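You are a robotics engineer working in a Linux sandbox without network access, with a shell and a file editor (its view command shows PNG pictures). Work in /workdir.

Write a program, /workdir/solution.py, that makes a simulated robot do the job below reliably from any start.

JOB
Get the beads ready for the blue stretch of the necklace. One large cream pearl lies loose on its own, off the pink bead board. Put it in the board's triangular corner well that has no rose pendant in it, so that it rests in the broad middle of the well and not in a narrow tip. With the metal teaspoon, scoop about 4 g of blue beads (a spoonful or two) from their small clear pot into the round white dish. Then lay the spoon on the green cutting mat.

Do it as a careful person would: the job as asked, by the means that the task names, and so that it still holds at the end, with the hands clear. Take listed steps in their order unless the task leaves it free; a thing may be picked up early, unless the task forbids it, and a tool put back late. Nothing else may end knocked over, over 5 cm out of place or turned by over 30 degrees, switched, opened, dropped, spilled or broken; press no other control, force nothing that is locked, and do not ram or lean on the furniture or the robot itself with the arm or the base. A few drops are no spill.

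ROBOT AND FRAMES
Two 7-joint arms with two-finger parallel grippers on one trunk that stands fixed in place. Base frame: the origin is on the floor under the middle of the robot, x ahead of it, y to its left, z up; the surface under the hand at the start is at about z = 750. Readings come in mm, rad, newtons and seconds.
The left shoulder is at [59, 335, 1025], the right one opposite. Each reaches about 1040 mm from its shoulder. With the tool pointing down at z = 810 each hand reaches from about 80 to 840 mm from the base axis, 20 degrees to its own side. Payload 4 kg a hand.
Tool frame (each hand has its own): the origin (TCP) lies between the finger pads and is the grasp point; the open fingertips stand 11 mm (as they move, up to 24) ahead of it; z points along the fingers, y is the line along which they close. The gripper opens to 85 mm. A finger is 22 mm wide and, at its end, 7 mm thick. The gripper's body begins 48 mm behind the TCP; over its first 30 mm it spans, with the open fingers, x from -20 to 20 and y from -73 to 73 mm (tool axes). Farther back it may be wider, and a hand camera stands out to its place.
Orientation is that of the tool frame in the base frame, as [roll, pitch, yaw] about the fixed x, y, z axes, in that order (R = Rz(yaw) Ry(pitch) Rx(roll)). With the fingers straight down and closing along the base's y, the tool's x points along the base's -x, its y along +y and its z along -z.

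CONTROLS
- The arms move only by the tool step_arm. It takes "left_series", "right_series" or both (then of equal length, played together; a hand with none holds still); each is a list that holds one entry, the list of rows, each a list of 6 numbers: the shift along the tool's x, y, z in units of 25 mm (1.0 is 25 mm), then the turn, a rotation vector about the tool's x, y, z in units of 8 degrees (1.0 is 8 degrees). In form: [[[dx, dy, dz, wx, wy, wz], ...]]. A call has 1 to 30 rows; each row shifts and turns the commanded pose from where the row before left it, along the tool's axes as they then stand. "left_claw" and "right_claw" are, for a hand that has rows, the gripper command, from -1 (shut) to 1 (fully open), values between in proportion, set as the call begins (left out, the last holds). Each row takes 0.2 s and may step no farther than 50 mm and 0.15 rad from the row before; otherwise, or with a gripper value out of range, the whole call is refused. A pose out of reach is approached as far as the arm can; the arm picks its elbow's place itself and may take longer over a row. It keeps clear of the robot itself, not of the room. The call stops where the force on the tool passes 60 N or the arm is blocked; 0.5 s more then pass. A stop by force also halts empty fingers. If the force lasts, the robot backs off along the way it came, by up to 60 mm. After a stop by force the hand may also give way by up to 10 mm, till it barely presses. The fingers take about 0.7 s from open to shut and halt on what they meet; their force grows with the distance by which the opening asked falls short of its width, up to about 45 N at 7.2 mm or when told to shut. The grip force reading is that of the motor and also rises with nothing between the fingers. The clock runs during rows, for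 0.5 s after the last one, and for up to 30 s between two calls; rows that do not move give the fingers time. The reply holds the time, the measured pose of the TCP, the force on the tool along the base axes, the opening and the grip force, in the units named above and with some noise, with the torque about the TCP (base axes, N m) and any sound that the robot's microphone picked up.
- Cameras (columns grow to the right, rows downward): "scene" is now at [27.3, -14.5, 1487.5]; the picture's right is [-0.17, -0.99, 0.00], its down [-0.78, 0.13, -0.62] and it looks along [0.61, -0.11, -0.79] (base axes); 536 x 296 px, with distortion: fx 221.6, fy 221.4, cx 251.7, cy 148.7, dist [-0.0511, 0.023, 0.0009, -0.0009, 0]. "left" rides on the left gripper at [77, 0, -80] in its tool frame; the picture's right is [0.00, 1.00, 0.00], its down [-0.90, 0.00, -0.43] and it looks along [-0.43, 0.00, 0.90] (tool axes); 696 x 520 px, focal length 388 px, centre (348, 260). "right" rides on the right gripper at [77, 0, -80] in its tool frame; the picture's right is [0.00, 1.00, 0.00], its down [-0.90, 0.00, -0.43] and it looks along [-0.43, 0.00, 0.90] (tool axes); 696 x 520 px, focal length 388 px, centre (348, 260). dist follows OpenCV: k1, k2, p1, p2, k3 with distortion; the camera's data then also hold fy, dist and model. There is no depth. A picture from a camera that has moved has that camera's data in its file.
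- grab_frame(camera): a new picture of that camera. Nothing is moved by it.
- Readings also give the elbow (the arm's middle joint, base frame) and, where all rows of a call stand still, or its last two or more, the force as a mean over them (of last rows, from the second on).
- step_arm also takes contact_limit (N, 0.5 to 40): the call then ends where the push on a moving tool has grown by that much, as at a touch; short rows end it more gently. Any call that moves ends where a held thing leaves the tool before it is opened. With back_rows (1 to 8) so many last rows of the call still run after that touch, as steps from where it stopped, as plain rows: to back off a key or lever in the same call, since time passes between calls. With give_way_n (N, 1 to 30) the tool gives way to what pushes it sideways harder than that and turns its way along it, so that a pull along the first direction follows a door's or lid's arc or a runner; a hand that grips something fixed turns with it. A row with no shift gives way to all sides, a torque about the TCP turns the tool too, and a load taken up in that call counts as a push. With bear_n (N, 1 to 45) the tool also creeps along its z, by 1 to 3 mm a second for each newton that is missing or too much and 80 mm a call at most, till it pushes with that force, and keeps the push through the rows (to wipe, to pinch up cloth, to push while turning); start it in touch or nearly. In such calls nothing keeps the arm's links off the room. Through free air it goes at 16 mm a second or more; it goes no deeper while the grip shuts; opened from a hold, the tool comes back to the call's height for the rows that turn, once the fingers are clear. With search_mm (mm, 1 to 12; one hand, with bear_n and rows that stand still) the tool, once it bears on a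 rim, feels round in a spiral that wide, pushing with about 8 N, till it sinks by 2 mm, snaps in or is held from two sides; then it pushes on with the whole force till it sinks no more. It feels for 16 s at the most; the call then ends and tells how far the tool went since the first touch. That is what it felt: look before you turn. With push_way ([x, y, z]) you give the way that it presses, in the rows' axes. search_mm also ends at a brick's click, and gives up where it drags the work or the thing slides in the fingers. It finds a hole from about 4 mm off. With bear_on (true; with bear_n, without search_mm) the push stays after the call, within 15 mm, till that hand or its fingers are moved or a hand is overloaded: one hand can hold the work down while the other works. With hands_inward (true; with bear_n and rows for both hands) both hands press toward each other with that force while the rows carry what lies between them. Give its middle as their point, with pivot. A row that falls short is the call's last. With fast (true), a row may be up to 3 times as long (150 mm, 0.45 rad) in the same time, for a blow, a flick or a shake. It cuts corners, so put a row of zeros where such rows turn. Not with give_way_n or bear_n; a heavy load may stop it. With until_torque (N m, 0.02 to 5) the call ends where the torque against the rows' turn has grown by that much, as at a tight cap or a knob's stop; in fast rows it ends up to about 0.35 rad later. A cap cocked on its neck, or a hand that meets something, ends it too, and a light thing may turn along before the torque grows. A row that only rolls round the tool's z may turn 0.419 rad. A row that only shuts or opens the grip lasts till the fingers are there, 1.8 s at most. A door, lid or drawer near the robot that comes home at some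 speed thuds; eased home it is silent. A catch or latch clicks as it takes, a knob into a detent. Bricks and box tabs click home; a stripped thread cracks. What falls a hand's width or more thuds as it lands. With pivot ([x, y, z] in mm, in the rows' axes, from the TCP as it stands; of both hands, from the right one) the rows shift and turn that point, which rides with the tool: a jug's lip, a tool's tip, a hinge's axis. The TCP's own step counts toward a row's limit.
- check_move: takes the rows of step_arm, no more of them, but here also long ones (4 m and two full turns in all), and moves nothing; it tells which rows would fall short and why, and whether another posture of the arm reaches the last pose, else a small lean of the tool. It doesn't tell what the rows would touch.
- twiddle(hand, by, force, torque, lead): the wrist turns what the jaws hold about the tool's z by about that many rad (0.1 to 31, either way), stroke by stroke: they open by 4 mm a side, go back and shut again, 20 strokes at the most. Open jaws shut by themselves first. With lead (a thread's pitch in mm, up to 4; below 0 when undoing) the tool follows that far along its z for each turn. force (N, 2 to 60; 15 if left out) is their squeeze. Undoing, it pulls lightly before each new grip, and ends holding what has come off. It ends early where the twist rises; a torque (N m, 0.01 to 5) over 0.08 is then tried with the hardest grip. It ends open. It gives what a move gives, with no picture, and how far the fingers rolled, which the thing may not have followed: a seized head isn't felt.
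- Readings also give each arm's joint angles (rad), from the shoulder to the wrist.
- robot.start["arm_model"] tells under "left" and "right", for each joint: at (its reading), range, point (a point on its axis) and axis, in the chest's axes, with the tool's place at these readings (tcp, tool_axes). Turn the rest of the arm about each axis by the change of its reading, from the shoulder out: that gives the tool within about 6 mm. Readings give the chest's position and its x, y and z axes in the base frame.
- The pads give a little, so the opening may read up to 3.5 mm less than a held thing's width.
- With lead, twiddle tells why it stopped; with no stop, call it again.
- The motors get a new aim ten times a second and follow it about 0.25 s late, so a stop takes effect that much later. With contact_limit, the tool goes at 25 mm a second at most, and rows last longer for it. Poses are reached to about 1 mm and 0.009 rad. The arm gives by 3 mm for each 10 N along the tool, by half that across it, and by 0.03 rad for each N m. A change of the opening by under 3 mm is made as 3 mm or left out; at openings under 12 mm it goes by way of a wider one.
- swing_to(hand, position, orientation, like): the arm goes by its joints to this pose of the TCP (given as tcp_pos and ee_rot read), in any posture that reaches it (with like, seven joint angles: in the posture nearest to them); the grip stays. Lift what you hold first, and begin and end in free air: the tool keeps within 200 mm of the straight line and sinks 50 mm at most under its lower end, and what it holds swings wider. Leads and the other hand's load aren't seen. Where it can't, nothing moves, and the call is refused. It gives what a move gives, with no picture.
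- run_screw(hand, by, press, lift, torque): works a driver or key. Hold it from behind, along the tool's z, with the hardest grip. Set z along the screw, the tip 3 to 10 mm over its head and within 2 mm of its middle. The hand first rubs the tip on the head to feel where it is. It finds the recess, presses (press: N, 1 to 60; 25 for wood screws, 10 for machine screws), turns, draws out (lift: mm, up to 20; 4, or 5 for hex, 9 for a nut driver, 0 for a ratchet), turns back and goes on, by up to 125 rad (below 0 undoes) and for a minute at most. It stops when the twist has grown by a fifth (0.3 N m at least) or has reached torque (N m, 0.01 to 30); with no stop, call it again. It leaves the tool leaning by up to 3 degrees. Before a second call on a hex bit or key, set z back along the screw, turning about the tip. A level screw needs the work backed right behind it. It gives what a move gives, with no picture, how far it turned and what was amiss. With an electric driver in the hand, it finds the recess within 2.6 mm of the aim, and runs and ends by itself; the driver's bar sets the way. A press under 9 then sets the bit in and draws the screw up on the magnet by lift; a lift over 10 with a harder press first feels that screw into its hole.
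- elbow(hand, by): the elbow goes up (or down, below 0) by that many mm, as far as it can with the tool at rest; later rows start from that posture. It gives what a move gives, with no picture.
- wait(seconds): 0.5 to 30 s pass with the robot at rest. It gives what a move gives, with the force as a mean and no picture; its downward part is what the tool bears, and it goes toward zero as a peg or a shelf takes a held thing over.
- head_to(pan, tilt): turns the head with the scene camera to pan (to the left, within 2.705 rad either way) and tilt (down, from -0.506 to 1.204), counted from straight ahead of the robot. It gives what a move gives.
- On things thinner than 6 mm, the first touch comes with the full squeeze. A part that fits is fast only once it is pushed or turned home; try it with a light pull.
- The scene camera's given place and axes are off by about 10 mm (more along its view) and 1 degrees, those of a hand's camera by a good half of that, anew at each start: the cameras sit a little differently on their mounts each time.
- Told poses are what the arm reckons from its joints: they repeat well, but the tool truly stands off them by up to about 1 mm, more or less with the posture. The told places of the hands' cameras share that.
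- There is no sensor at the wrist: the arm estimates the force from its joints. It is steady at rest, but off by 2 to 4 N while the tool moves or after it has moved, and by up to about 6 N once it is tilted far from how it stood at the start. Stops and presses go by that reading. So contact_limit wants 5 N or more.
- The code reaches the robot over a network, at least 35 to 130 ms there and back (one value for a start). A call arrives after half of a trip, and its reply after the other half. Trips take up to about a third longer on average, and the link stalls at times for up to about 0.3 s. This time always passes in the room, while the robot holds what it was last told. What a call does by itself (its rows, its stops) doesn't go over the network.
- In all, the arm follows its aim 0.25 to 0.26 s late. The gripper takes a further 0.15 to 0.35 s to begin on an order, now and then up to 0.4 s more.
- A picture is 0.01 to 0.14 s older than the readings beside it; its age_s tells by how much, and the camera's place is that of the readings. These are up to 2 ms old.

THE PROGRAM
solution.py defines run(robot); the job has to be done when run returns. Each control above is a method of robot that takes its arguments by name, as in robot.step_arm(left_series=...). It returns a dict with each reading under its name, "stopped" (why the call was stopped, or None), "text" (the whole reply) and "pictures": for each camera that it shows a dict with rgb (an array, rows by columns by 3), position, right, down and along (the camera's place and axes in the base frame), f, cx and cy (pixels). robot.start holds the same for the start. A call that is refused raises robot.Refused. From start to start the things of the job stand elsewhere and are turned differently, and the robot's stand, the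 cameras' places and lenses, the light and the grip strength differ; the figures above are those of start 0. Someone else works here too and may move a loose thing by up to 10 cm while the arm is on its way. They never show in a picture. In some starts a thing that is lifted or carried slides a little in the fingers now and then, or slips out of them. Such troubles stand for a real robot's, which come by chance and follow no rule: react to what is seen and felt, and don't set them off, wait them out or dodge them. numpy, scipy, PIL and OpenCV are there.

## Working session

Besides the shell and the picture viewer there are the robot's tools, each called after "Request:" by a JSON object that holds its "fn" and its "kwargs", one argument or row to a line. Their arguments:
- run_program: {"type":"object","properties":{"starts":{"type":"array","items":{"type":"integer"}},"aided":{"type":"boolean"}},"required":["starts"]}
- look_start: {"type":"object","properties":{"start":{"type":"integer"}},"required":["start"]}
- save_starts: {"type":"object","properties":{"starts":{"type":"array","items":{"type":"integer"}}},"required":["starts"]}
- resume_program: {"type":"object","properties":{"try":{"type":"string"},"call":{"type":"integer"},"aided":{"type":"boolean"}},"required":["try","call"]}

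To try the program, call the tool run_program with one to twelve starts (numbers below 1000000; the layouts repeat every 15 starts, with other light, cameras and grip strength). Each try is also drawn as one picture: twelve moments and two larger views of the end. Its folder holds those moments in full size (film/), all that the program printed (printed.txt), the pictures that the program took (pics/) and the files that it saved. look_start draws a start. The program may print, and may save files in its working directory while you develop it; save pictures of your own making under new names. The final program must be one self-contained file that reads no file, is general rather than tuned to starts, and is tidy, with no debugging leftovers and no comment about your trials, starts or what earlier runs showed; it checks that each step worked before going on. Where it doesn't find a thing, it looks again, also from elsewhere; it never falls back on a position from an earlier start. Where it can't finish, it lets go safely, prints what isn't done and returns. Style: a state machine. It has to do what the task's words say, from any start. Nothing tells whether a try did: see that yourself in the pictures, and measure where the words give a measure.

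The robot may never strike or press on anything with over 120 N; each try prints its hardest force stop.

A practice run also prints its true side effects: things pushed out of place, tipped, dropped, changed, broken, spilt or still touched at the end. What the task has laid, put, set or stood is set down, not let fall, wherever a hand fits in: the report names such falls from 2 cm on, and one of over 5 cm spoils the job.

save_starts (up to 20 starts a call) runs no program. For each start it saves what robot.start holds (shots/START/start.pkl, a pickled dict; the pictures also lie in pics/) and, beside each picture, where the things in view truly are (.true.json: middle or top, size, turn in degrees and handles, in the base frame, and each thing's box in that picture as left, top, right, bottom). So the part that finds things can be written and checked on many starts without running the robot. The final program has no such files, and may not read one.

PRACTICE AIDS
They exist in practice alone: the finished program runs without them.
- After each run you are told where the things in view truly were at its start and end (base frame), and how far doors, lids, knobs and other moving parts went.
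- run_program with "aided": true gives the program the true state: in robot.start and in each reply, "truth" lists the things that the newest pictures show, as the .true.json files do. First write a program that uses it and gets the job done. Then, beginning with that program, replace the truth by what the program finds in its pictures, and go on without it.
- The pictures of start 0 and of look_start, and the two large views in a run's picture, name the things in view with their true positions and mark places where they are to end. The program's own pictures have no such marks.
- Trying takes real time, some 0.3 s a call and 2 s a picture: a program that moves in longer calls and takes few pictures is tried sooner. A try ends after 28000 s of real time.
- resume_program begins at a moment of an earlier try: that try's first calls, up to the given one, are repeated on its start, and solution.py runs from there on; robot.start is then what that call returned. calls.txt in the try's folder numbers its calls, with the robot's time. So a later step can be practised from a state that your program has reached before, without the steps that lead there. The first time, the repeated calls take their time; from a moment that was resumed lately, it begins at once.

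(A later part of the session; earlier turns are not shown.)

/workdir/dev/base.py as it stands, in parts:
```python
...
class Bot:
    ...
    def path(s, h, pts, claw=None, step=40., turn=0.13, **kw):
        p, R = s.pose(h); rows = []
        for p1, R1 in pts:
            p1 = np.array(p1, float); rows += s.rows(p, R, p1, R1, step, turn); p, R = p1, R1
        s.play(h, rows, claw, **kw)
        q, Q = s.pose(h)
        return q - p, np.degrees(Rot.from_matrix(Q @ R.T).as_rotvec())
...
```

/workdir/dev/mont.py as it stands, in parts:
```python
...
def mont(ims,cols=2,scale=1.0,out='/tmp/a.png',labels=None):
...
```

Request:
{"fn": "run_program", "kwargs": {
  "starts": [60,61,62,63,64,65,66,67,68,69,70,71]
}}

```text
start 60: the program ran to its end; ended at 231 s after 139 calls; force stops 0; side effects: none; picture: runs/031_start60/film.png
truly, at the start (base frame, mm): 8 mm cream pearl bead middle [600.0, -210.0, 754.0], turned -90.0 degrees; bead board corner well top [744.0, -142.0, 755.0], turned -90.0 degrees; teaspoon middle [517.0, 340.0, 757.0], turned 59.0 degrees; pot of blue beads middle [591.0, -285.0, 780.0], turned 110.0 degrees; sorting dish middle [424.0, 78.0, 766.0], turned -162.0 degrees; cutting mat middle [868.0, -50.0, 751.0], turned -90.0 degrees; rose pendant middle [730.0, 15.0, 769.0], turned -90.0 degrees; beading line spool middle [821.0, 166.0, 773.0], turned -90.0 degrees; gold lobster clasp middle [771.0, -74.0, 766.0], turned -76.0 degrees
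truly, at the end (base frame, mm): bead board corner well top [742.0, -141.0, 755.0], turned -90.0 degrees; teaspoon middle [716.0, 163.0, 760.0], turned 60.0 degrees; pot of blue beads middle [593.0, -291.0, 780.0], turned 103.0 degrees; sorting dish middle [424.0, 78.0, 766.0], turned -162.0 degrees; cutting mat middle [868.0, -50.0, 751.0], turned -90.0 degrees
truly, parts that move: 4 mm silver ring lid turns from 0 (shut) to 105 (open) degrees: -0 at the start, -0 to -0 on the way, -0 at the end; 4 mm gold ring lid turns from 0 (shut) to 105 (open) degrees: -0 at the start, -0 to -0 on the way, -0 at the end; 5 mm silver ring lid turns from 0 (shut) to 105 (open) degrees: -0 at the start, -0 to -0 on the way, -0 at the end; 5 mm gold ring lid turns from 0 (shut) to 105 (open) degrees: -0 at the start, -0 to -0 on the way, -0 at the end; 6 mm silver ring lid turns from 0 (shut) to 105 (open) degrees: -0 at the start, -0 to -0 on the way, -0 at the end; 6 mm gold ring lid turns from 0 (shut) to 105 (open) degrees: -0 at the start, -0 to -0 on the way, -0 at the end; 7 mm silver ring lid turns from 0 (shut) to 105 (open) degrees: -0 at the start, -0 to -0 on the way, -0 at the end; beading line end turns from 0 (shut) to 150 (open) degrees: 0 at the start, 0 to 0 on the way, 0 at the end
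The job is done; the dish holds 16 beads, about 3.7 g.

start 61: the program ran to its end; ended at 278 s after 173 calls; force stops 0; side effects: none; picture: runs/031_start61/film.png
truly, at the start (base frame, mm): 8 mm cream pearl bead middle [600.0, -160.0, 754.0], turned -90.0 degrees; bead board corner well top [744.0, -92.0, 755.0], turned -90.0 degrees; teaspoon middle [519.0, 431.0, 757.0], turned 120.0 degrees; pot of blue beads middle [423.0, 91.0, 780.0], turned -178.0 degrees; sorting dish middle [564.0, 126.0, 766.0], turned -16.0 degrees; cutting mat middle [868.0, 0.0, 751.0], turned -90.0 degrees; rose pendant middle [730.0, 65.0, 769.0], turned -90.0 degrees; beading line spool middle [821.0, 216.0, 773.0], turned -90.0 degrees; pliers middle [728.0, -438.0, 758.0], turned -20.0 degrees; 4 mm silver ring lid middle [869.0, 173.0, 767.0], turned to -0.0 degrees (shut 0.0, open 105.0); 4 mm gold ring lid middle [869.0, 141.0, 767.0], turned to -0.0 degrees (shut 0.0, open 105.0)
truly, at the end (base frame, mm): 8 mm cream pearl bead middle [742.0, -94.0, 759.0], turned -90.0 degrees; bead board corner well top [744.0, -93.0, 755.0], turned -89.0 degrees; teaspoon middle [731.0, 194.0, 760.0], turned -45.0 degrees; pot of blue beads middle [423.0, 90.0, 780.0], turned 177.0 degrees; sorting dish middle [564.0, 126.0, 766.0], turned -16.0 degrees; cutting mat middle [868.0, 0.0, 751.0], turned -90.0 degrees
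truly, parts that move: 4 mm silver ring lid turns from 0 (shut) to 105 (open) degrees: -0 at the start, -0 to -0 on the way, -0 at the end; 4 mm gold ring lid turns from 0 (shut) to 105 (open) degrees: -0 at the start, -0 to -0 on the way, -0 at the end; 5 mm silver ring lid turns from 0 (shut) to 105 (open) degrees: -0 at the start, -0 to -0 on the way, -0 at the end; 5 mm gold ring lid turns from 0 (shut) to 105 (open) degrees: -0 at the start, -0 to -0 on the way, -0 at the end; 6 mm silver ring lid turns from 0 (shut) to 105 (open) degrees: -0 at the start, -0 to -0 on the way, -0 at the end; 6 mm gold ring lid turns from 0 (shut) to 105 (open) degrees: -0 at the start, -0 to -0 on the way, -0 at the end; 7 mm silver ring lid turns from 0 (shut) to 105 (open) degrees: -0 at the start, -0 to -0 on the way, -0 at the end
put_back: stopped in row 12 (left hand): the held thing left the tool; the commanded pose is now the measured one
The job is done; the dish holds 17 beads, about 3.9 g.

start 62: the program ran to its end; ended at 294 s after 178 calls; force stops 0; side effects: none; picture: runs/031_start62/film.png
truly, at the start (base frame, mm): 8 mm cream pearl bead middle [500.0, -160.0, 754.0], turned -90.0 degrees; bead board corner well top [644.0, -92.0, 755.0], turned -90.0 degrees; teaspoon middle [481.0, 440.0, 757.0], turned 57.0 degrees; pot of blue beads middle [470.0, 74.0, 780.0], turned 87.0 degrees; sorting dish middle [345.0, 124.0, 766.0], turned -16.0 degrees; cutting mat middle [768.0, 0.0, 751.0], turned -90.0 degrees; cream pearl bead middle [672.0, -75.0, 766.0], turned -98.0 degrees; blue pearl bead middle [650.0, -42.0, 766.0], turned -74.0 degrees; cream pearl bead middle [648.0, -37.0, 766.0], turned -100.0 degrees; cream pearl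 bead middle [646.0, -32.0, 766.0], turned -44.0 degrees; blue pearl bead middle [645.0, -26.0, 766.0], turned -80.0 degrees; cream pearl bead middle [644.0, -20.0, 766.0], turned -1.0 degrees; cream pearl bead middle [643.0, -15.0, 766.0], turned -93.0 degrees; cream pearl bead middle [643.0, -9.0, 766.0], turned 0.0 degrees; cream pearl bead middle [643.0, -3.0, 766.0], turned -145.0 degrees; cream pearl bead middle [644.0, 2.0, 766.0], turned -162.0 degrees
truly, at the end (base frame, mm): bead board corner well top [645.0, -93.0, 755.0], turned -89.0 degrees; teaspoon middle [645.0, 227.0, 760.0], turned 45.0 degrees; pot of blue beads middle [470.0, 74.0, 780.0], turned 91.0 degrees; sorting dish middle [345.0, 124.0, 766.0], turned -16.0 degrees; cutting mat middle [768.0, 0.0, 751.0], turned -90.0 degrees; gift box lid middle [600.0, 820.0, 758.0], turned -94.0 degrees; gift box middle [640.0, 700.0, 764.0], turned -84.0 degrees; kitchen scale tare button middle [609.0, -846.0, 769.0], slid to -0.0 (shut 0.0, open 2.0)
truly, parts that move: 4 mm silver ring lid turns from 0 (shut) to 105 (open) degrees: -0 at the start, -0 to -0 on the way, -0 at the end; 4 mm gold ring lid turns from 0 (shut) to 105 (open) degrees: -0 at the start, -0 to -0 on the way, -0 at the end; 5 mm silver ring lid turns from 0 (shut) to 105 (open) degrees: -0 at the start, -0 to -0 on the way, -0 at the end; 5 mm gold ring lid turns from 0 (shut) to 105 (open) degrees: -0 at the start, -0 to -0 on the way, -0 at the end; 6 mm silver ring lid turns from 0 (shut) to 105 (open) degrees: -0 at the start, -0 to -0 on the way, -0 at the end; 6 mm gold ring lid turns from 0 (shut) to 105 (open) degrees: -0 at the start, -0 to -0 on the way, -0 at the end; kitchen scale tare button slides from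 0 (shut) to 2 (open) mm: -0 at the start, -0 to -0 on the way, -0 at the end
The job is done; the dish holds 17 beads, about 3.9 g.

start 63: the program ran to its end; ended at 185 s after 118 calls; force stops 0; side effects: none; picture: runs/031_start63/film.png
truly, at the start (base frame, mm): 8 mm cream pearl bead middle [550.0, -260.0, 754.0], turned -90.0 degrees; bead board corner well top [694.0, -192.0, 755.0], turned -90.0 degrees; teaspoon middle [360.0, 374.0, 757.0], turned 113.0 degrees; pot of blue beads middle [415.0, -191.0, 780.0], turned -102.0 degrees; sorting dish middle [509.0, -13.0, 766.0], turned 46.0 degrees; cutting mat middle [818.0, -100.0, 751.0], turned -90.0 degrees; rose pendant middle [680.0, -35.0, 769.0], turned -90.0 degrees; beading line spool middle [771.0, 116.0, 773.0], turned -90.0 degrees; pliers middle [678.0, -538.0, 758.0], turned -20.0 degrees
truly, at the end (base frame, mm): bead board corner well top [694.0, -194.0, 755.0], turned -89.0 degrees; teaspoon middle [698.0, -311.0, 760.0], turned 30.0 degrees; pot of blue beads middle [415.0, -191.0, 780.0], turned -101.0 degrees; sorting dish middle [509.0, -13.0, 766.0], turned 46.0 degrees; cutting mat middle [818.0, -100.0, 751.0], turned -90.0 degrees
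truly, parts that move: 4 mm silver ring lid turns from 0 (shut) to 105 (open) degrees: -0 at the start, -0 to -0 on the way, -0 at the end; 4 mm gold ring lid turns from 0 (shut) to 105 (open) degrees: -0 at the start, -0 to -0 on the way, -0 at the end; 5 mm silver ring lid turns from 0 (shut) to 105 (open) degrees: -0 at the start, -0 to -0 on the way, -0 at the end; 5 mm gold ring lid turns from 0 (shut) to 105 (open) degrees: -0 at the start, -0 to -0 on the way, -0 at the end; 6 mm silver ring lid turns from 0 (shut) to 105 (open) degrees: -0 at the start, -0 to -0 on the way, -0 at the end; 6 mm gold ring lid turns from 0 (shut) to 105 (open) degrees: -0 at the start, -0 to -0 on the way, -0 at the end; 7 mm silver ring lid turns from 0 (shut) to 105 (open) degrees: -0 at the start, -0 to -0 on the way, -0 at the end; beading line end turns from 0 (shut) to 150 (open) degrees: 0 at the start, 0 to 0 on the way, 0 at the end
choose_well: the well with the pendant was not made out
The job is done; the dish holds 16 beads, about 3.7 g.

start 64: the program ran to its end; ended at 315 s after 184 calls; force stops 0; side effects: none; picture: runs/031_start64/film.png
truly, at the start (base frame, mm): 8 mm cream pearl bead middle [600.0, -210.0, 754.0], turned -90.0 degrees; bead board corner well top [744.0, -142.0, 755.0], turned -90.0 degrees; teaspoon middle [497.0, 356.0, 757.0], turned -52.0 degrees; pot of blue beads middle [531.0, -141.0, 780.0], turned -44.0 degrees; sorting dish middle [418.0, 71.0, 766.0], turned 177.0 degrees; cutting mat middle [868.0, -50.0, 751.0], turned -90.0 degrees; rose pendant middle [730.0, 15.0, 769.0], turned -90.0 degrees; beading line spool middle [821.0, 166.0, 773.0], turned -90.0 degrees; 4 mm silver ring lid middle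 [869.0, 123.0, 767.0], turned to -0.0 degrees (shut 0.0, open 105.0)
truly, at the end (base frame, mm): bead board corner well top [743.0, -141.0, 755.0], turned -90.0 degrees; teaspoon middle [716.0, 162.0, 760.0], turned 60.0 degrees; pot of blue beads middle [530.0, -142.0, 780.0], turned -47.0 degrees; sorting dish middle [418.0, 71.0, 766.0], turned 177.0 degrees; cutting mat middle [868.0, -50.0, 751.0], turned -90.0 degrees
truly, parts that move: 4 mm silver ring lid turns from 0 (shut) to 105 (open) degrees: -0 at the start, -0 to -0 on the way, -0 at the end; 4 mm gold ring lid turns from 0 (shut) to 105 (open) degrees: -0 at the start, -0 to -0 on the way, -0 at the end; 5 mm silver ring lid turns from 0 (shut) to 105 (open) degrees: -0 at the start, -0 to -0 on the way, -0 at the end; 5 mm gold ring lid turns from 0 (shut) to 105 (open) degrees: -0 at the start, -0 to -0 on the way, -0 at the end; 6 mm silver ring lid turns from 0 (shut) to 105 (open) degrees: -0 at the start, -0 to -0 on the way, -0 at the end; 6 mm gold ring lid turns from 0 (shut) to 105 (open) degrees: -0 at the start, -0 to -0 on the way, -0 at the end; 7 mm silver ring lid turns from 0 (shut) to 105 (open) degrees: -0 at the start, -0 to -0 on the way, -0 at the end; beading line end turns from 0 (shut) to 150 (open) degrees: 0 at the start, 0 to 0 on the way, 0 at the end
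shift_spoon: the fingers missed
The job is done; the dish holds 17 beads, about 3.9 g.

start 65: the program ran to its end; ended at 229 s after 141 calls; force stops 0; side effects: none; picture: runs/031_start65/film.png
truly, at the start (base frame, mm): 8 mm cream pearl bead middle [550.0, -210.0, 754.0], turned -90.0 degrees; bead board corner well top [694.0, -142.0, 755.0], turned -90.0 degrees; teaspoon middle [406.0, 266.0, 757.0], turned -143.0 degrees; pot of blue beads middle [392.0, -174.0, 780.0], turned -34.0 degrees; sorting dish middle [398.0, -21.0, 766.0], turned -89.0 degrees; cutting mat middle [818.0, -50.0, 751.0], turned -90.0 degrees; cream pearl bead middle [702.0, -97.0, 766.0], turned -87.0 degrees; blue pearl bead middle [700.0, -92.0, 766.0], turned -74.0 degrees; pliers middle [678.0, -487.0, 758.0], turned -20.0 degrees; cream pearl bead middle [698.0, -87.0, 766.0], turned -100.0 degrees; cream pearl bead middle [696.0, -81.0, 766.0], turned -44.0 degrees; blue pearl bead middle [695.0, -76.0, 766.0], turned -80.0 degrees; rose pendant middle [680.0, 16.0, 769.0], turned -90.0 degrees; cream pearl bead middle [694.0, -70.0, 766.0], turned -1.0 degrees; 8 mm pink pearl bead middle [797.0, -285.0, 758.0], turned -122.0 degrees; cream pearl bead middle [693.0, -65.0, 766.0], turned -93.0 degrees
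truly, at the end (base frame, mm): 8 mm cream pearl bead middle [693.0, -144.0, 759.0], turned -90.0 degrees; bead board corner well top [694.0, -143.0, 755.0], turned -89.0 degrees; teaspoon middle [622.0, 38.0, 760.0], turned -90.0 degrees; pot of blue beads middle [396.0, -171.0, 780.0], turned -28.0 degrees; sorting dish middle [398.0, -21.0, 766.0], turned -89.0 degrees; cutting mat middle [818.0, -50.0, 751.0], turned -90.0 degrees
truly, parts that move: 4 mm silver ring lid turns from 0 (shut) to 105 (open) degrees: -0 at the start, -0 to -0 on the way, -0 at the end; 4 mm gold ring lid turns from 0 (shut) to 105 (open) degrees: -0 at the start, -0 to -0 on the way, -0 at the end; 5 mm silver ring lid turns from 0 (shut) to 105 (open) degrees: -0 at the start, -0 to -0 on the way, -0 at the end; 5 mm gold ring lid turns from 0 (shut) to 105 (open) degrees: -0 at the start, -0 to -0 on the way, -0 at the end; 6 mm silver ring lid turns from 0 (shut) to 105 (open) degrees: -0 at the start, -0 to -0 on the way, -0 at the end; 6 mm gold ring lid turns from 0 (shut) to 105 (open) degrees: -0 at the start, -0 to -0 on the way, -0 at the end; 7 mm silver ring lid turns from 0 (shut) to 105 (open) degrees: -0 at the start, -0 to -0 on the way, -0 at the end
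The job is done; the dish holds 16 beads, about 3.7 g.

start 66: the program ran to its end; ended at 279 s after 167 calls; force stops 0; side effects: none; picture: runs/031_start66/film.png
truly, at the start (base frame, mm): 8 mm cream pearl bead middle [550.0, -210.0, 754.0], turned -90.0 degrees; bead board corner well top [694.0, -142.0, 755.0], turned -90.0 degrees; teaspoon middle [490.0, 416.0, 757.0], turned -95.0 degrees; pot of blue beads middle [354.0, -178.0, 780.0], turned -50.0 degrees; sorting dish middle [439.0, 195.0, 766.0], turned 10.0 degrees; cutting mat middle [818.0, -50.0, 751.0], turned -90.0 degrees; rose pendant middle [680.0, 15.0, 769.0], turned -90.0 degrees; beading line spool middle [771.0, 166.0, 773.0], turned -90.0 degrees; gold eye pin middle [766.0, -57.0, 756.0], turned -90.0 degrees; gold head pin middle [772.0, -54.0, 756.0], turned -86.0 degrees; microfibre cloth middle [708.0, 483.0, 753.0], its own corners [[603.0, 581.0, 754.0], [608.0, 384.0, 753.0], [806.0, 388.0, 753.0], [802.0, 585.0, 754.0]], 100% lying open; bead design board middle [816.0, -57.0, 759.0], turned -90.0 degrees; 8 mm purple pearl bead middle [800.0, -334.0, 758.0], turned -86.0 degrees; 8 mm purple pearl bead middle [797.0, -343.0, 758.0], turned -171.0 degrees; 8 mm purple pearl bead middle [804.0, -349.0, 758.0], turned -43.0 degrees; tray of white pearls middle [843.0, -75.0, 761.0], turned -99.0 degrees
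truly, at the end (base frame, mm): 8 mm cream pearl bead middle [694.0, -145.0, 759.0], turned -90.0 degrees; bead board corner well top [695.0, -144.0, 755.0], turned -89.0 degrees; teaspoon middle [682.0, 144.0, 760.0], turned -44.0 degrees; pot of blue beads middle [357.0, -176.0, 780.0], turned -42.0 degrees; sorting dish middle [439.0, 195.0, 766.0], turned 10.0 degrees; cutting mat middle [818.0, -50.0, 751.0], turned -90.0 degrees
truly, parts that move: 4 mm silver ring lid turns from 0 (shut) to 105 (open) degrees: -0 at the start, -0 to -0 on the way, -0 at the end; 4 mm gold ring lid turns from 0 (shut) to 105 (open) degrees: -0 at the start, -0 to -0 on the way, -0 at the end; 5 mm silver ring lid turns from 0 (shut) to 105 (open) degrees: -0 at the start, -0 to -0 on the way, -0 at the end; 5 mm gold ring lid turns from 0 (shut) to 105 (open) degrees: -0 at the start, -0 to -0 on the way, -0 at the end; 6 mm silver ring lid turns from 0 (shut) to 105 (open) degrees: -0 at the start, -0 to -0 on the way, -0 at the end; 6 mm gold ring lid turns from 0 (shut) to 105 (open) degrees: -0 at the start, -0 to -0 on the way, -0 at the end; 7 mm silver ring lid turns from 0 (shut) to 105 (open) degrees: -0 at the start, -0 to -0 on the way, -0 at the end; beading line end turns from 0 (shut) to 150 (open) degrees: 0 at the start, 0 to 0 on the way, 0 at the end
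The job is done; the dish holds 17 beads, about 3.9 g.

start 67: the program ran to its end; ended at 190 s after 118 calls; force stops 0; side effects: none; picture: runs/031_start67/film.png
truly, at the start (base frame, mm): 8 mm cream pearl bead middle [550.0, -210.0, 754.0], turned -90.0 degrees; bead board corner well top [694.0, -142.0, 755.0], turned -90.0 degrees; teaspoon middle [430.0, 320.0, 757.0], turned -70.0 degrees; pot of blue beads middle [530.0, -11.0, 780.0], turned 13.0 degrees; sorting dish middle [381.0, 49.0, 766.0], turned 9.0 degrees; cutting mat middle [818.0, -50.0, 751.0], turned -90.0 degrees; beading line spool middle [771.0, 166.0, 773.0], turned -90.0 degrees; rose pendant middle [680.0, 16.0, 769.0], turned -90.0 degrees; microfibre cloth middle [708.0, 483.0, 753.0], its own corners [[603.0, 581.0, 754.0], [607.0, 384.0, 753.0], [806.0, 388.0, 753.0], [801.0, 585.0, 754.0]], 100% lying open; 4 mm silver ring lid middle [819.0, 123.0, 767.0], turned to -0.0 degrees (shut 0.0, open 105.0); 4 mm gold ring lid middle [819.0, 91.0, 767.0], turned to -0.0 degrees (shut 0.0, open 105.0); bangle stand middle [849.0, 268.0, 808.0], turned -90.0 degrees; gold lobster clasp middle [721.0, -74.0, 766.0], turned -76.0 degrees; 5 mm silver ring lid middle [839.0, 124.0, 767.0], turned to -0.0 degrees (shut 0.0, open 105.0); 5 mm gold ring lid middle [840.0, 90.0, 767.0], turned to -0.0 degrees (shut 0.0, open 105.0); 6 mm silver ring lid middle [859.0, 124.0, 767.0], turned to -0.0 degrees (shut 0.0, open 105.0)
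truly, at the end (base frame, mm): 8 mm cream pearl bead middle [693.0, -142.0, 759.0], turned -90.0 degrees; bead board corner well top [694.0, -141.0, 755.0], turned -90.0 degrees; teaspoon middle [681.0, 144.0, 760.0], turned -46.0 degrees; pot of blue beads middle [531.0, -12.0, 780.0], turned 16.0 degrees; sorting dish middle [381.0, 49.0, 766.0], turned 9.0 degrees; cutting mat middle [818.0, -50.0, 751.0], turned -90.0 degrees
truly, parts that move: 4 mm silver ring lid turns from 0 (shut) to 105 (open) degrees: -0 at the start, -0 to -0 on the way, -0 at the end; 4 mm gold ring lid turns from 0 (shut) to 105 (open) degrees: -0 at the start, -0 to -0 on the way, -0 at the end; 5 mm silver ring lid turns from 0 (shut) to 105 (open) degrees: -0 at the start, -0 to -0 on the way, -0 at the end; 5 mm gold ring lid turns from 0 (shut) to 105 (open) degrees: -0 at the start, -0 to -0 on the way, -0 at the end; 6 mm silver ring lid turns from 0 (shut) to 105 (open) degrees: -0 at the start, -0 to -0 on the way, -0 at the end; 6 mm gold ring lid turns from 0 (shut) to 105 (open) degrees: -0 at the start, -0 to -0 on the way, -0 at the end; 7 mm silver ring lid turns from 0 (shut) to 105 (open) degrees: -0 at the start, -0 to -0 on the way, -0 at the end
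The job is done; the dish holds 16 beads, about 3.7 g.

start 68: the program ran to its end; ended at 334 s after 195 calls; force stops 0; side effects: none; picture: runs/031_start68/film.png
truly, at the start (base frame, mm): 8 mm cream pearl bead middle [500.0, -260.0, 754.0], turned -90.0 degrees; bead board corner well top [644.0, -192.0, 755.0], turned -90.0 degrees; teaspoon middle [436.0, 312.0, 757.0], turned 2.0 degrees; pot of blue beads middle [444.0, -18.0, 780.0], turned -110.0 degrees; sorting dish middle [328.0, 134.0, 766.0], turned 172.0 degrees; cutting mat middle [768.0, -100.0, 751.0], turned -90.0 degrees; gold lobster clasp middle [634.0, -174.0, 757.0], turned -134.0 degrees; cream pearl bead middle [646.0, -131.0, 766.0], turned -44.0 degrees; cream pearl bead middle [644.0, -120.0, 766.0], turned -1.0 degrees; beading line spool middle [721.0, 116.0, 773.0], turned -90.0 degrees; cream pearl bead middle [643.0, -115.0, 766.0], turned -93.0 degrees; cream pearl bead middle [643.0, -109.0, 766.0], turned 0.0 degrees; gold lobster clasp middle [671.0, -124.0, 766.0], turned -76.0 degrees; cream pearl bead middle [644.0, -98.0, 766.0], turned -162.0 degrees; cream pearl bead middle [644.0, -92.0, 766.0], turned -69.0 degrees; inner strung pearl middle [716.0, 90.0, 756.0], turned -118.0 degrees
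truly, at the end (base frame, mm): bead board corner well top [644.0, -193.0, 755.0], turned -89.0 degrees; teaspoon middle [615.0, 112.0, 760.0], turned 60.0 degrees; pot of blue beads middle [446.0, -22.0, 780.0], turned -110.0 degrees; sorting dish middle [328.0, 134.0, 766.0], turned 173.0 degrees; cutting mat middle [768.0, -100.0, 751.0], turned -90.0 degrees; gift box lid middle [600.0, 720.0, 758.0], turned -94.0 degrees; pliers middle [628.0, -537.0, 758.0], turned -20.0 degrees
truly, parts that move: 4 mm silver ring lid turns from 0 (shut) to 105 (open) degrees: -0 at the start, -0 to -0 on the way, -0 at the end; 4 mm gold ring lid turns from 0 (shut) to 105 (open) degrees: -0 at the start, -0 to -0 on the way, -0 at the end; 5 mm silver ring lid turns from 0 (shut) to 105 (open) degrees: -0 at the start, -0 to -0 on the way, -0 at the end; 5 mm gold ring lid turns from 0 (shut) to 105 (open) degrees: -0 at the start, -0 to -0 on the way, -0 at the end; 6 mm silver ring lid turns from 0 (shut) to 105 (open) degrees: -0 at the start, -0 to -0 on the way, -0 at the end; 6 mm gold ring lid turns from 0 (shut) to 105 (open) degrees: -0 at the start, -0 to -0 on the way, -0 at the end; 7 mm silver ring lid turns from 0 (shut) to 105 (open) degrees: -0 at the start, -0 to -0 on the way, -0 at the end; bead organiser lid turns from 0 (shut) to 110 (open) degrees: -0 at the start, -0 to -0 on the way, -0 at the end
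The job is done; the dish holds 17 beads, about 3.9 g.

start 69: the program ran to its end; ended at 232 s after 141 calls; force stops 0; side effects: none; picture: runs/031_start69/film.png
truly, at the start (base frame, mm): 8 mm cream pearl bead middle [500.0, -260.0, 754.0], turned -90.0 degrees; bead board corner well top [644.0, -192.0, 755.0], turned -90.0 degrees; teaspoon middle [328.0, 354.0, 757.0], turned -144.0 degrees; pot of blue beads middle [342.0, -87.0, 780.0], turned 19.0 degrees; sorting dish middle [394.0, 48.0, 766.0], turned -169.0 degrees; cutting mat middle [768.0, -100.0, 751.0], turned -90.0 degrees; beading line spool middle [721.0, 116.0, 773.0], turned -90.0 degrees; cream pearl bead middle [664.0, -166.0, 766.0], turned -95.0 degrees; blue pearl bead middle [658.0, -157.0, 766.0], turned 46.0 degrees; cream pearl bead middle [655.0, -152.0, 766.0], turned -89.0 degrees; cream pearl bead middle [672.0, -175.0, 766.0], turned -98.0 degrees; cream pearl bead middle [652.0, -147.0, 766.0], turned -87.0 degrees; blue pearl bead middle [650.0, -142.0, 766.0], turned -74.0 degrees; cream pearl bead middle [648.0, -137.0, 766.0], turned -100.0 degrees; rose pendant middle [630.0, -34.0, 769.0], turned -90.0 degrees; cream pearl bead middle [646.0, -131.0, 766.0], turned -44.0 degrees
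truly, at the end (base frame, mm): 8 mm cream pearl bead middle [643.0, -194.0, 759.0], turned -90.0 degrees; bead board corner well top [644.0, -193.0, 755.0], turned -90.0 degrees; teaspoon middle [630.0, 95.0, 760.0], turned -45.0 degrees; pot of blue beads middle [342.0, -87.0, 780.0], turned 18.0 degrees; sorting dish middle [394.0, 48.0, 766.0], turned -169.0 degrees; cutting mat middle [768.0, -100.0, 751.0], turned -90.0 degrees; gift box lid middle [600.0, 720.0, 758.0], turned -94.0 degrees
truly, parts that move: 4 mm silver ring lid turns from 0 (shut) to 105 (open) degrees: -0 at the start, -0 to -0 on the way, -0 at the end; 4 mm gold ring lid turns from 0 (shut) to 105 (open) degrees: -0 at the start, -0 to -0 on the way, -0 at the end; 5 mm silver ring lid turns from 0 (shut) to 105 (open) degrees: -0 at the start, -0 to -0 on the way, -0 at the end; 5 mm gold ring lid turns from 0 (shut) to 105 (open) degrees: -0 at the start, -0 to -0 on the way, -0 at the end; 6 mm silver ring lid turns from 0 (shut) to 105 (open) degrees: -0 at the start, -0 to -0 on the way, -0 at the end; 6 mm gold ring lid turns from 0 (shut) to 105 (open) degrees: -0 at the start, -0 to -0 on the way, -0 at the end; 7 mm silver ring lid turns from 0 (shut) to 105 (open) degrees: -0 at the start, -0 to -0 on the way, -0 at the end; beading line end turns from 0 (shut) to 150 (open) degrees: 0 at the start, 0 to 0 on the way, 0 at the end
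The job is done; the dish holds 17 beads, about 3.9 g.

start 70: the program ran to its end; ended at 262 s after 166 calls; force stops 0; side effects: none; picture: runs/031_start70/film.png
truly, at the start (base frame, mm): 8 mm cream pearl bead middle [600.0, -160.0, 754.0], turned -90.0 degrees; bead board corner well top [744.0, -92.0, 755.0], turned -90.0 degrees; teaspoon middle [429.0, 60.0, 757.0], turned -100.0 degrees; pot of blue beads middle [432.0, -181.0, 780.0], turned 105.0 degrees; sorting dish middle [566.0, 56.0, 766.0], turned -173.0 degrees; cutting mat middle [868.0, 0.0, 751.0], turned -90.0 degrees; rose pendant middle [730.0, 65.0, 769.0], turned -90.0 degrees; beading line spool middle [821.0, 216.0, 773.0], turned -90.0 degrees; pliers middle [728.0, -438.0, 758.0], turned -20.0 degrees; 4 mm silver ring lid middle [869.0, 173.0, 767.0], turned to -0.0 degrees (shut 0.0, open 105.0); 4 mm gold ring lid middle [869.0, 141.0, 767.0], turned to -0.0 degrees (shut 0.0, open 105.0); 5 mm silver ring lid middle [890.0, 174.0, 767.0], turned to -0.0 degrees (shut 0.0, open 105.0); 5 mm gold ring lid middle [890.0, 140.0, 767.0], turned to -0.0 degrees (shut 0.0, open 105.0)
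truly, at the end (base frame, mm): 8 mm cream pearl bead middle [742.0, -92.0, 759.0], turned -90.0 degrees; bead board corner well top [744.0, -92.0, 755.0], turned -90.0 degrees; teaspoon middle [729.0, 196.0, 760.0], turned -45.0 degrees; pot of blue beads middle [432.0, -183.0, 780.0], turned 111.0 degrees; sorting dish middle [566.0, 56.0, 766.0], turned -173.0 degrees; cutting mat middle [868.0, 0.0, 751.0], turned -90.0 degrees
truly, parts that move: 4 mm silver ring lid turns from 0 (shut) to 105 (open) degrees: -0 at the start, -0 to -0 on the way, -0 at the end; 4 mm gold ring lid turns from 0 (shut) to 105 (open) degrees: -0 at the start, -0 to -0 on the way, -0 at the end; 5 mm silver ring lid turns from 0 (shut) to 105 (open) degrees: -0 at the start, -0 to -0 on the way, -0 at the end; 5 mm gold ring lid turns from 0 (shut) to 105 (open) degrees: -0 at the start, -0 to -0 on the way, -0 at the end; 6 mm silver ring lid turns from 0 (shut) to 105 (open) degrees: -0 at the start, -0 to -0 on the way, -0 at the end; 6 mm gold ring lid turns from 0 (shut) to 105 (open) degrees: -0 at the start, -0 to -0 on the way, -0 at the end; 7 mm silver ring lid turns from 0 (shut) to 105 (open) degrees: -0 at the start, -0 to -0 on the way, -0 at the end; beading line end turns from 0 (shut) to 150 (open) degrees: 0 at the start, 0 to 0 on the way, 0 at the end
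The job is done; the dish holds 16 beads, about 3.7 g.

start 71: the program ran to its end; ended at 383 s after 232 calls; force stops 0; side effects: none; picture: runs/031_start71/film.png
truly, at the start (base frame, mm): 8 mm cream pearl bead middle [550.0, -160.0, 754.0], turned -90.0 degrees; bead board corner well top [694.0, -92.0, 755.0], turned -90.0 degrees; teaspoon middle [518.0, 366.0, 757.0], turned -17.0 degrees; pot of blue beads middle [470.0, 87.0, 780.0], turned -147.0 degrees; sorting dish middle [501.0, 220.0, 766.0], turned -29.0 degrees; cutting mat middle [818.0, 0.0, 751.0], turned -90.0 degrees; rose pendant middle [680.0, 65.0, 769.0], turned -90.0 degrees; beading line spool middle [771.0, 216.0, 773.0], turned -90.0 degrees
truly, at the end (base frame, mm): 8 mm cream pearl bead middle [693.0, -94.0, 759.0], turned -91.0 degrees; bead board corner well top [694.0, -94.0, 755.0], turned -89.0 degrees; teaspoon middle [620.0, 120.0, 760.0], turned -90.0 degrees; pot of blue beads middle [475.0, 91.0, 780.0], turned -144.0 degrees; sorting dish middle [501.0, 222.0, 766.0], turned -29.0 degrees; cutting mat middle [818.0, 0.0, 751.0], turned -90.0 degrees
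truly, parts that move: 4 mm silver ring lid turns from 0 (shut) to 105 (open) degrees: -0 at the start, -0 to -0 on the way, -0 at the end; 4 mm gold ring lid turns from 0 (shut) to 105 (open) degrees: -0 at the start, -0 to -0 on the way, -0 at the end; 5 mm silver ring lid turns from 0 (shut) to 105 (open) degrees: -0 at the start, -0 to -0 on the way, -0 at the end; 5 mm gold ring lid turns from 0 (shut) to 105 (open) degrees: -0 at the start, -0 to -0 on the way, -0 at the end; 6 mm silver ring lid turns from 0 (shut) to 105 (open) degrees: -0 at the start, -0 to -0 on the way, -0 at the end; 6 mm gold ring lid turns from 0 (shut) to 105 (open) degrees: -0 at the start, -0 to -0 on the way, -0 at the end
aim_at_pot: stopped in row 6 (left hand): the held thing left the tool; the commanded pose is now the measured one
free_spoon: stopped in row 25 (left hand): the held thing left the tool; the commanded pose is now the measured one
The job is done; the dish holds 18 beads, about 4.1 g.
```

```bash
cd /workdir; ls runs/031_start60/pics | tail -12; cat runs/031_start60/pics/$(ls runs/031_start60/pics | grep json | tail -1) | head -c 600; echo; cat dev/mont.py; cmp solution.py runs/031_start60/solution.py && echo same
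```

```text
141_right.json
141_right.png
144_right.json
144_right.png
148_right.json
148_right.png
151_right.json
151_right.png
154_right.json
154_right.png
162_right.json
162_right.png
{"position": [700.3, 136.2, 977.5], "right": [0.8671, -0.4981, 0.0047], "down": [-0.4483, -0.7843, -0.4288], "along": [0.2173, 0.3696, -0.9034], "f": 387.6, "cx": 348.0, "cy": 260.0, "age_s": 0.024}
import sys,glob,pickle,cv2,numpy as np
def load(run):
    return [pickle.load(open(f,'rb')) for f in sorted(glob.glob(f'/workdir/runs/{run}*/shot_*.pkl'))]
def mont(ims,cols=2,scale=1.0,out='/tmp/a.png',labels=None):
    ims=[cv2.resize(i,None,fx=scale,fy=scale,interpolation=cv2.INTER_AREA if scale<1 else cv2.INTER_CUBIC) for i in ims]
    H=max(i.shape[0] for i in ims);W=max(i.shape[1] for i in ims)
    rows=(len(ims)+cols-1)//cols
    M=np.zeros((rows*H,cols*W,3),np.uint8)
    for k,i in enumerate(ims):
        i=np.ascontiguousarray(i[...,::-1])
        if labels: cv2.putText(i,labels[k],(4,14),0,0.45,(0,255,255),1)
        M[k//cols*H:k//cols*H+i.shape[0],k%cols*W:k%cols*W+i.shape[1]]=i
    cv2.imwrite(out,M)
if __name__=='__main__':
    S=load(sys.argv[1]); cols=int(sys.argv[2]); sc=float(sys.argv[3])
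    sel=sys.argv[4] if len(sys.argv)>4 else ''
    idx=[i for i,s in enumerate(S) if any(x in s['tag'] for x in sel.split(','))]
    crop=eval(sys.argv[5]) if len(sys.argv)>5 else None
    f=(lambda a:a[crop[1]:crop[3],crop[0]:crop[2]]) if crop else (lambda a:a)
    mont([f(S[i]['rgb']) for i in idx],cols,sc,labels=[f"{i} {S[i]['tag']}" for i in idx])
same
```

```bash
cd /workdir; wc -l solution.py; ls runs | tail -20; ls runs/031_start60 runs/031_start60/pics; cat dev/mont.py
```

```text
1757 solution.py
029_start5
029_start6
030_start10
030_start13
030_start14
030_start2
030_start7
030_start9
031_start60
031_start61
031_start62
031_start63
031_start64
031_start65
031_start66
031_start67
031_start68
031_start69
031_start70
031_start71
runs/031_start60:
calls.txt
film
film.png
pics
printed.txt
solution.py

runs/031_start60/pics:
000_left.json
000_left.png
000_right.json
000_right.png
000_scene.json
000_scene.png
003_left.json
003_left.png
006_right.json
006_right.png
012_left.json
012_left.png
016_left.json
016_left.png
019_left.json
019_left.png
023_left.json
023_left.png
026_left.json
026_left.png
033_right.json
033_right.png
036_right.json
036_right.png
040_right.json
040_right.png
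043_right.json
043_right.png
047_right.json
047_right.png
051_right.json
051_right.png
054_right.json
054_right.png
059_right.json
059_right.png
061_right.json
061_right.png
078_right.json
078_right.png
082_right.json
082_right.png
084_right.json
084_right.png
096_right.json
096_right.png
100_right.json
100_right.png
102_right.json
102_right.png
107_right.json
107_right.png
111_right.json
111_right.png
115_right.json
115_right.png
118_right.json
118_right.png
121_right.json
121_right.png
124_right.json
124_right.png
127_right.json
127_right.png
132_right.json
132_right.png
137_right.json
137_right.png
141_right.json
141_right.png
144_right.json
144_right.png
148_right.json
148_right.png
151_right.json
151_right.png
154_right.json
154_right.png
162_right.json
162_right.png
import sys,glob,pickle,cv2,numpy as np
def load(run):
    return [pickle.load(open(f,'rb')) for f in sorted(glob.glob(f'/workdir/runs/{run}*/shot_*.pkl'))]
def mont(ims,cols=2,scale=1.0,out='/tmp/a.png',labels=None):
    ims=[cv2.resize(i,None,fx=scale,fy=scale,interpolation=cv2.INTER_AREA if scale<1 else cv2.INTER_CUBIC) for i in ims]
    H=max(i.shape[0] for i in ims);W=max(i.shape[1] for i in ims)
    rows=(len(ims)+cols-1)//cols
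    M=np.zeros((rows*H,cols*W,3),np.uint8)
    for k,i in enumerate(ims):
        i=np.ascontiguousarray(i[...,::-1])
        if labels: cv2.putText(i,labels[k],(4,14),0,0.45,(0,255,255),1)
        M[k//cols*H:k//cols*H+i.shape[0],k%cols*W:k%cols*W+i.shape[1]]=i
    cv2.imwrite(out,M)
if __name__=='__main__':
    S=load(sys.argv[1]); cols=int(sys.argv[2]); sc=float(sys.argv[3])
    sel=sys.argv[4] if len(sys.argv)>4 else ''
    idx=[i for i,s in enumerate(S) if any(x in s['tag'] for x in sel.split(','))]
    crop=eval(sys.argv[5]) if len(sys.argv)>5 else None
    f=(lambda a:a[crop[1]:crop[3],crop[0]:crop[2]]) if crop else (lambda a:a)
    mont([f(S[i]['rgb']) for i in idx],cols,sc,labels=[f"{i} {S[i]['tag']}" for i in idx])
```

```bash
cd /workdir; cat runs/031_start60/printed.txt; head -40 runs/031_start60/calls.txt; for s in 60 62 63 64 68; do echo $s; ls runs/031_start$s/pics/*.png | xargs -n1 basename | tr '\n' ' '; echo; done
```

```text
The job is done; the dish holds 16 beads, about 3.7 g.
1 0.1 s check_move
2 1.6 s step_arm
3 1.7 s grab_frame
4 1.8 s check_move
5 3.4 s step_arm
6 3.4 s grab_frame
7 3.6 s check_move
8 8.4 s step_arm
9 8.4 s check_move
10 10.8 s step_arm
11 10.8 s grab_frame
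12 10.9 s check_move
13 14.1 s step_arm
14 14.2 s grab_frame
15 14.3 s check_move
16 17.4 s step_arm
17 17.5 s grab_frame
18 17.6 s check_move
19 20.7 s step_arm
20 20.8 s grab_frame
21 20.9 s check_move
22 24.0 s step_arm
23 24.1 s grab_frame
24 33.3 s check_move
25 38.2 s step_arm
26 38.3 s check_move
27 42.2 s step_arm
28 42.3 s grab_frame
29 42.4 s check_move
30 45.6 s step_arm
31 45.6 s grab_frame
32 45.8 s check_move
33 48.9 s step_arm
34 49.0 s grab_frame
35 49.1 s check_move
36 52.3 s step_arm
37 52.3 s grab_frame
38 52.4 s check_move
39 55.6 s step_arm
40 55.6 s grab_frame
60
000_left.png 000_right.png 000_scene.png 003_left.png 006_right.png 012_left.png 016_left.png 019_left.png 023_left.png 026_left.png 033_right.png 036_right.png 040_right.png 043_right.png 047_right.png 051_right.png 054_right.png 059_right.png 061_right.png 078_right.png 082_right.png 084_right.png 096_right.png 100_right.png 102_right.png 107_right.png 111_right.png 115_right.png 118_right.png 121_right.png 124_right.png 127_right.png 132_right.png 137_right.png 141_right.png 144_right.png 148_right.png 151_right.png 154_right.png 162_right.png 
62
000_left.png 000_right.png 000_scene.png 003_left.png 006_right.png 012_left.png 016_left.png 019_left.png 023_left.png 026_left.png 033_right.png 036_right.png 040_right.png 043_right.png 047_right.png 051_right.png 054_right.png 059_right.png 061_right.png 077_right.png 081_right.png 083_right.png 095_right.png 099_right.png 101_right.png 106_right.png 110_right.png 114_right.png 117_right.png 120_right.png 123_right.png 126_right.png 131_right.png 137_right.png 142_right.png 148_right.png 154_right.png 160_right.png 163_right.png 165_right.png 170_right.png 175_right.png 181_right.png 184_right.png 188_right.png 191_right.png 194_right.png 197_right.png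 205_right.png 
63
000_left.png 000_right.png 000_scene.png 003_left.png 006_right.png 012_left.png 016_left.png 019_left.png 023_left.png 026_left.png 033_right.png 037_right.png 040_right.png 044_right.png 047_right.png 051_right.png 057_right.png 060_right.png 064_right.png 067_right.png 083_right.png 087_right.png 089_right.png 101_right.png 105_right.png 107_right.png 112_right.png 116_right.png 120_right.png 123_right.png 126_right.png 130_right.png 138_right.png 
64
000_left.png 000_right.png 000_scene.png 003_left.png 006_right.png 012_left.png 016_left.png 019_left.png 023_left.png 026_left.png 033_right.png 037_right.png 040_right.png 044_right.png 047_right.png 051_right.png 054_right.png 059_right.png 061_right.png 078_right.png 084_left.png 101_left.png 105_left.png 130_right.png 133_right.png 144_right.png 147_right.png 153_right.png 155_right.png 160_right.png 163_right.png 167_right.png 170_right.png 173_right.png 176_right.png 179_right.png 183_right.png 189_right.png 192_right.png 196_right.png 199_right.png 202_right.png 205_right.png 213_right.png 
68
000_left.png 000_right.png 000_scene.png 003_left.png 006_right.png 012_left.png 016_left.png 019_left.png 023_left.png 026_left.png 033_right.png 036_right.png 040_right.png 043_right.png 047_right.png 051_right.png 054_right.png 059_right.png 061_right.png 077_right.png 084_left.png 109_right.png 111_right.png 123_right.png 126_right.png 128_right.png 133_right.png 136_right.png 140_right.png 143_right.png 146_right.png 150_right.png 152_right.png 157_right.png 162_right.png 168_right.png 174_right.png 179_right.png 182_right.png 185_right.png 189_right.png 195_right.png 200_right.png 204_right.png 207_right.png 210_right.png 213_right.png 217_right.png 224_right.png 
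```

View /workdir/runs/031_start60/film.png

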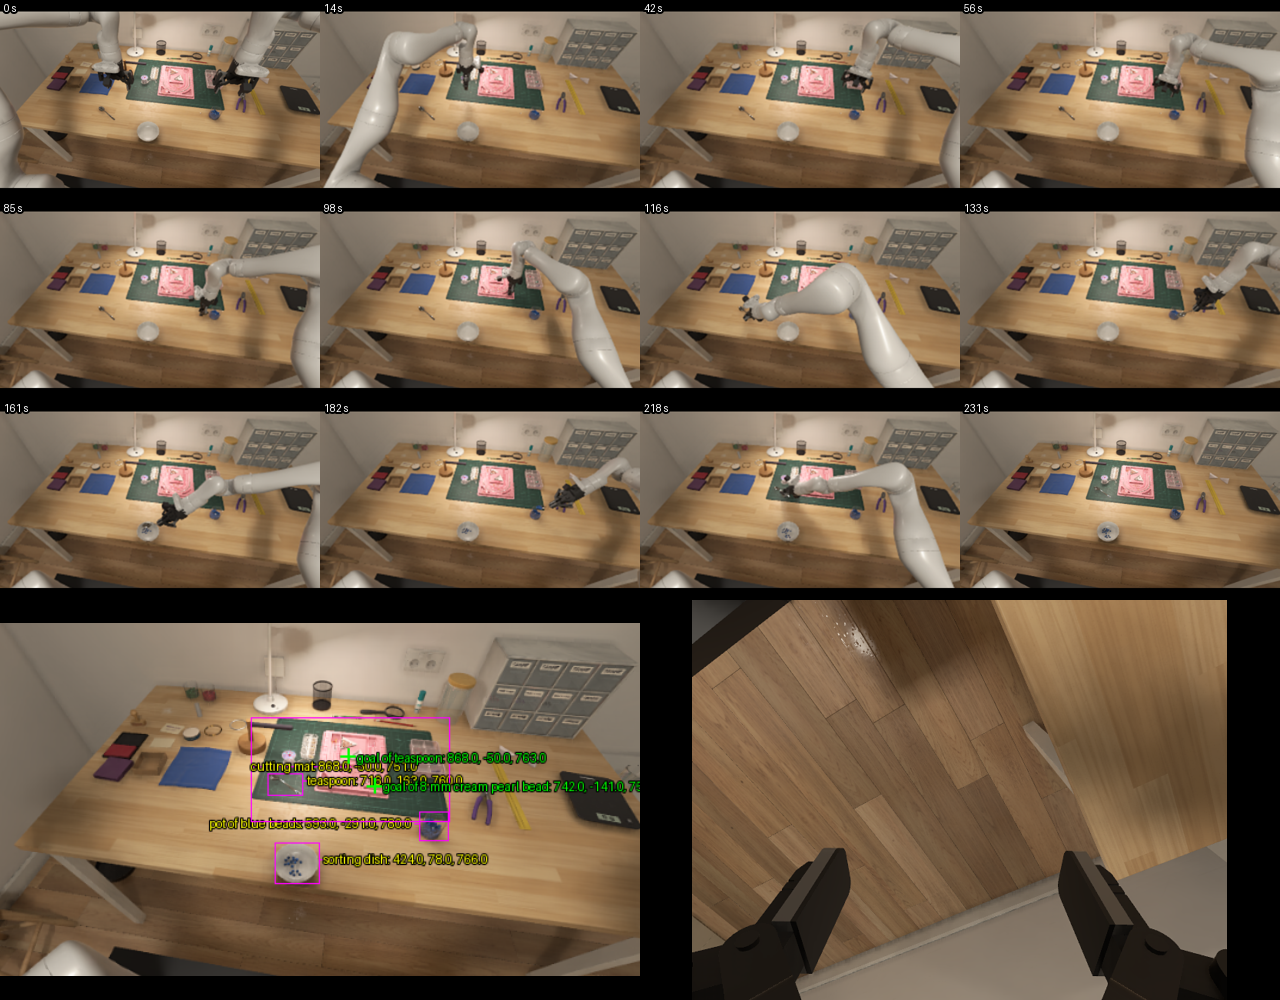

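```bash
cd /workdir; cat > /tmp/v.py <<'E'
import sys,glob,json,cv2,numpy as np
sys.path.insert(0,'dev')
from mont import mont
def pics(s,run='031'): return sorted(f for f in glob.glob(f'runs/{run}_start{s}/pics/*.png') if not f.split('/')[-1].startswith('000'))
def rgb(f): return cv2.imread(f)[...,::-1]
if __name__=='__main__':
    ims=[];lab=[]
    for s,names in [(60,['078_right']),(62,['077_right']),(63,['083_right']),(64,['078_right']),(68,['077_right']),(61,None)]:
        if names is None: continue
        for n in names:
            ims.append(rgb(f'runs/031_start{s}/pics/{n}.png'));lab.append(f'{s} {n}')
    mont(ims,3,0.8,labels=lab)
E
python3 /tmp/v.py
```

```text
(no output)
```

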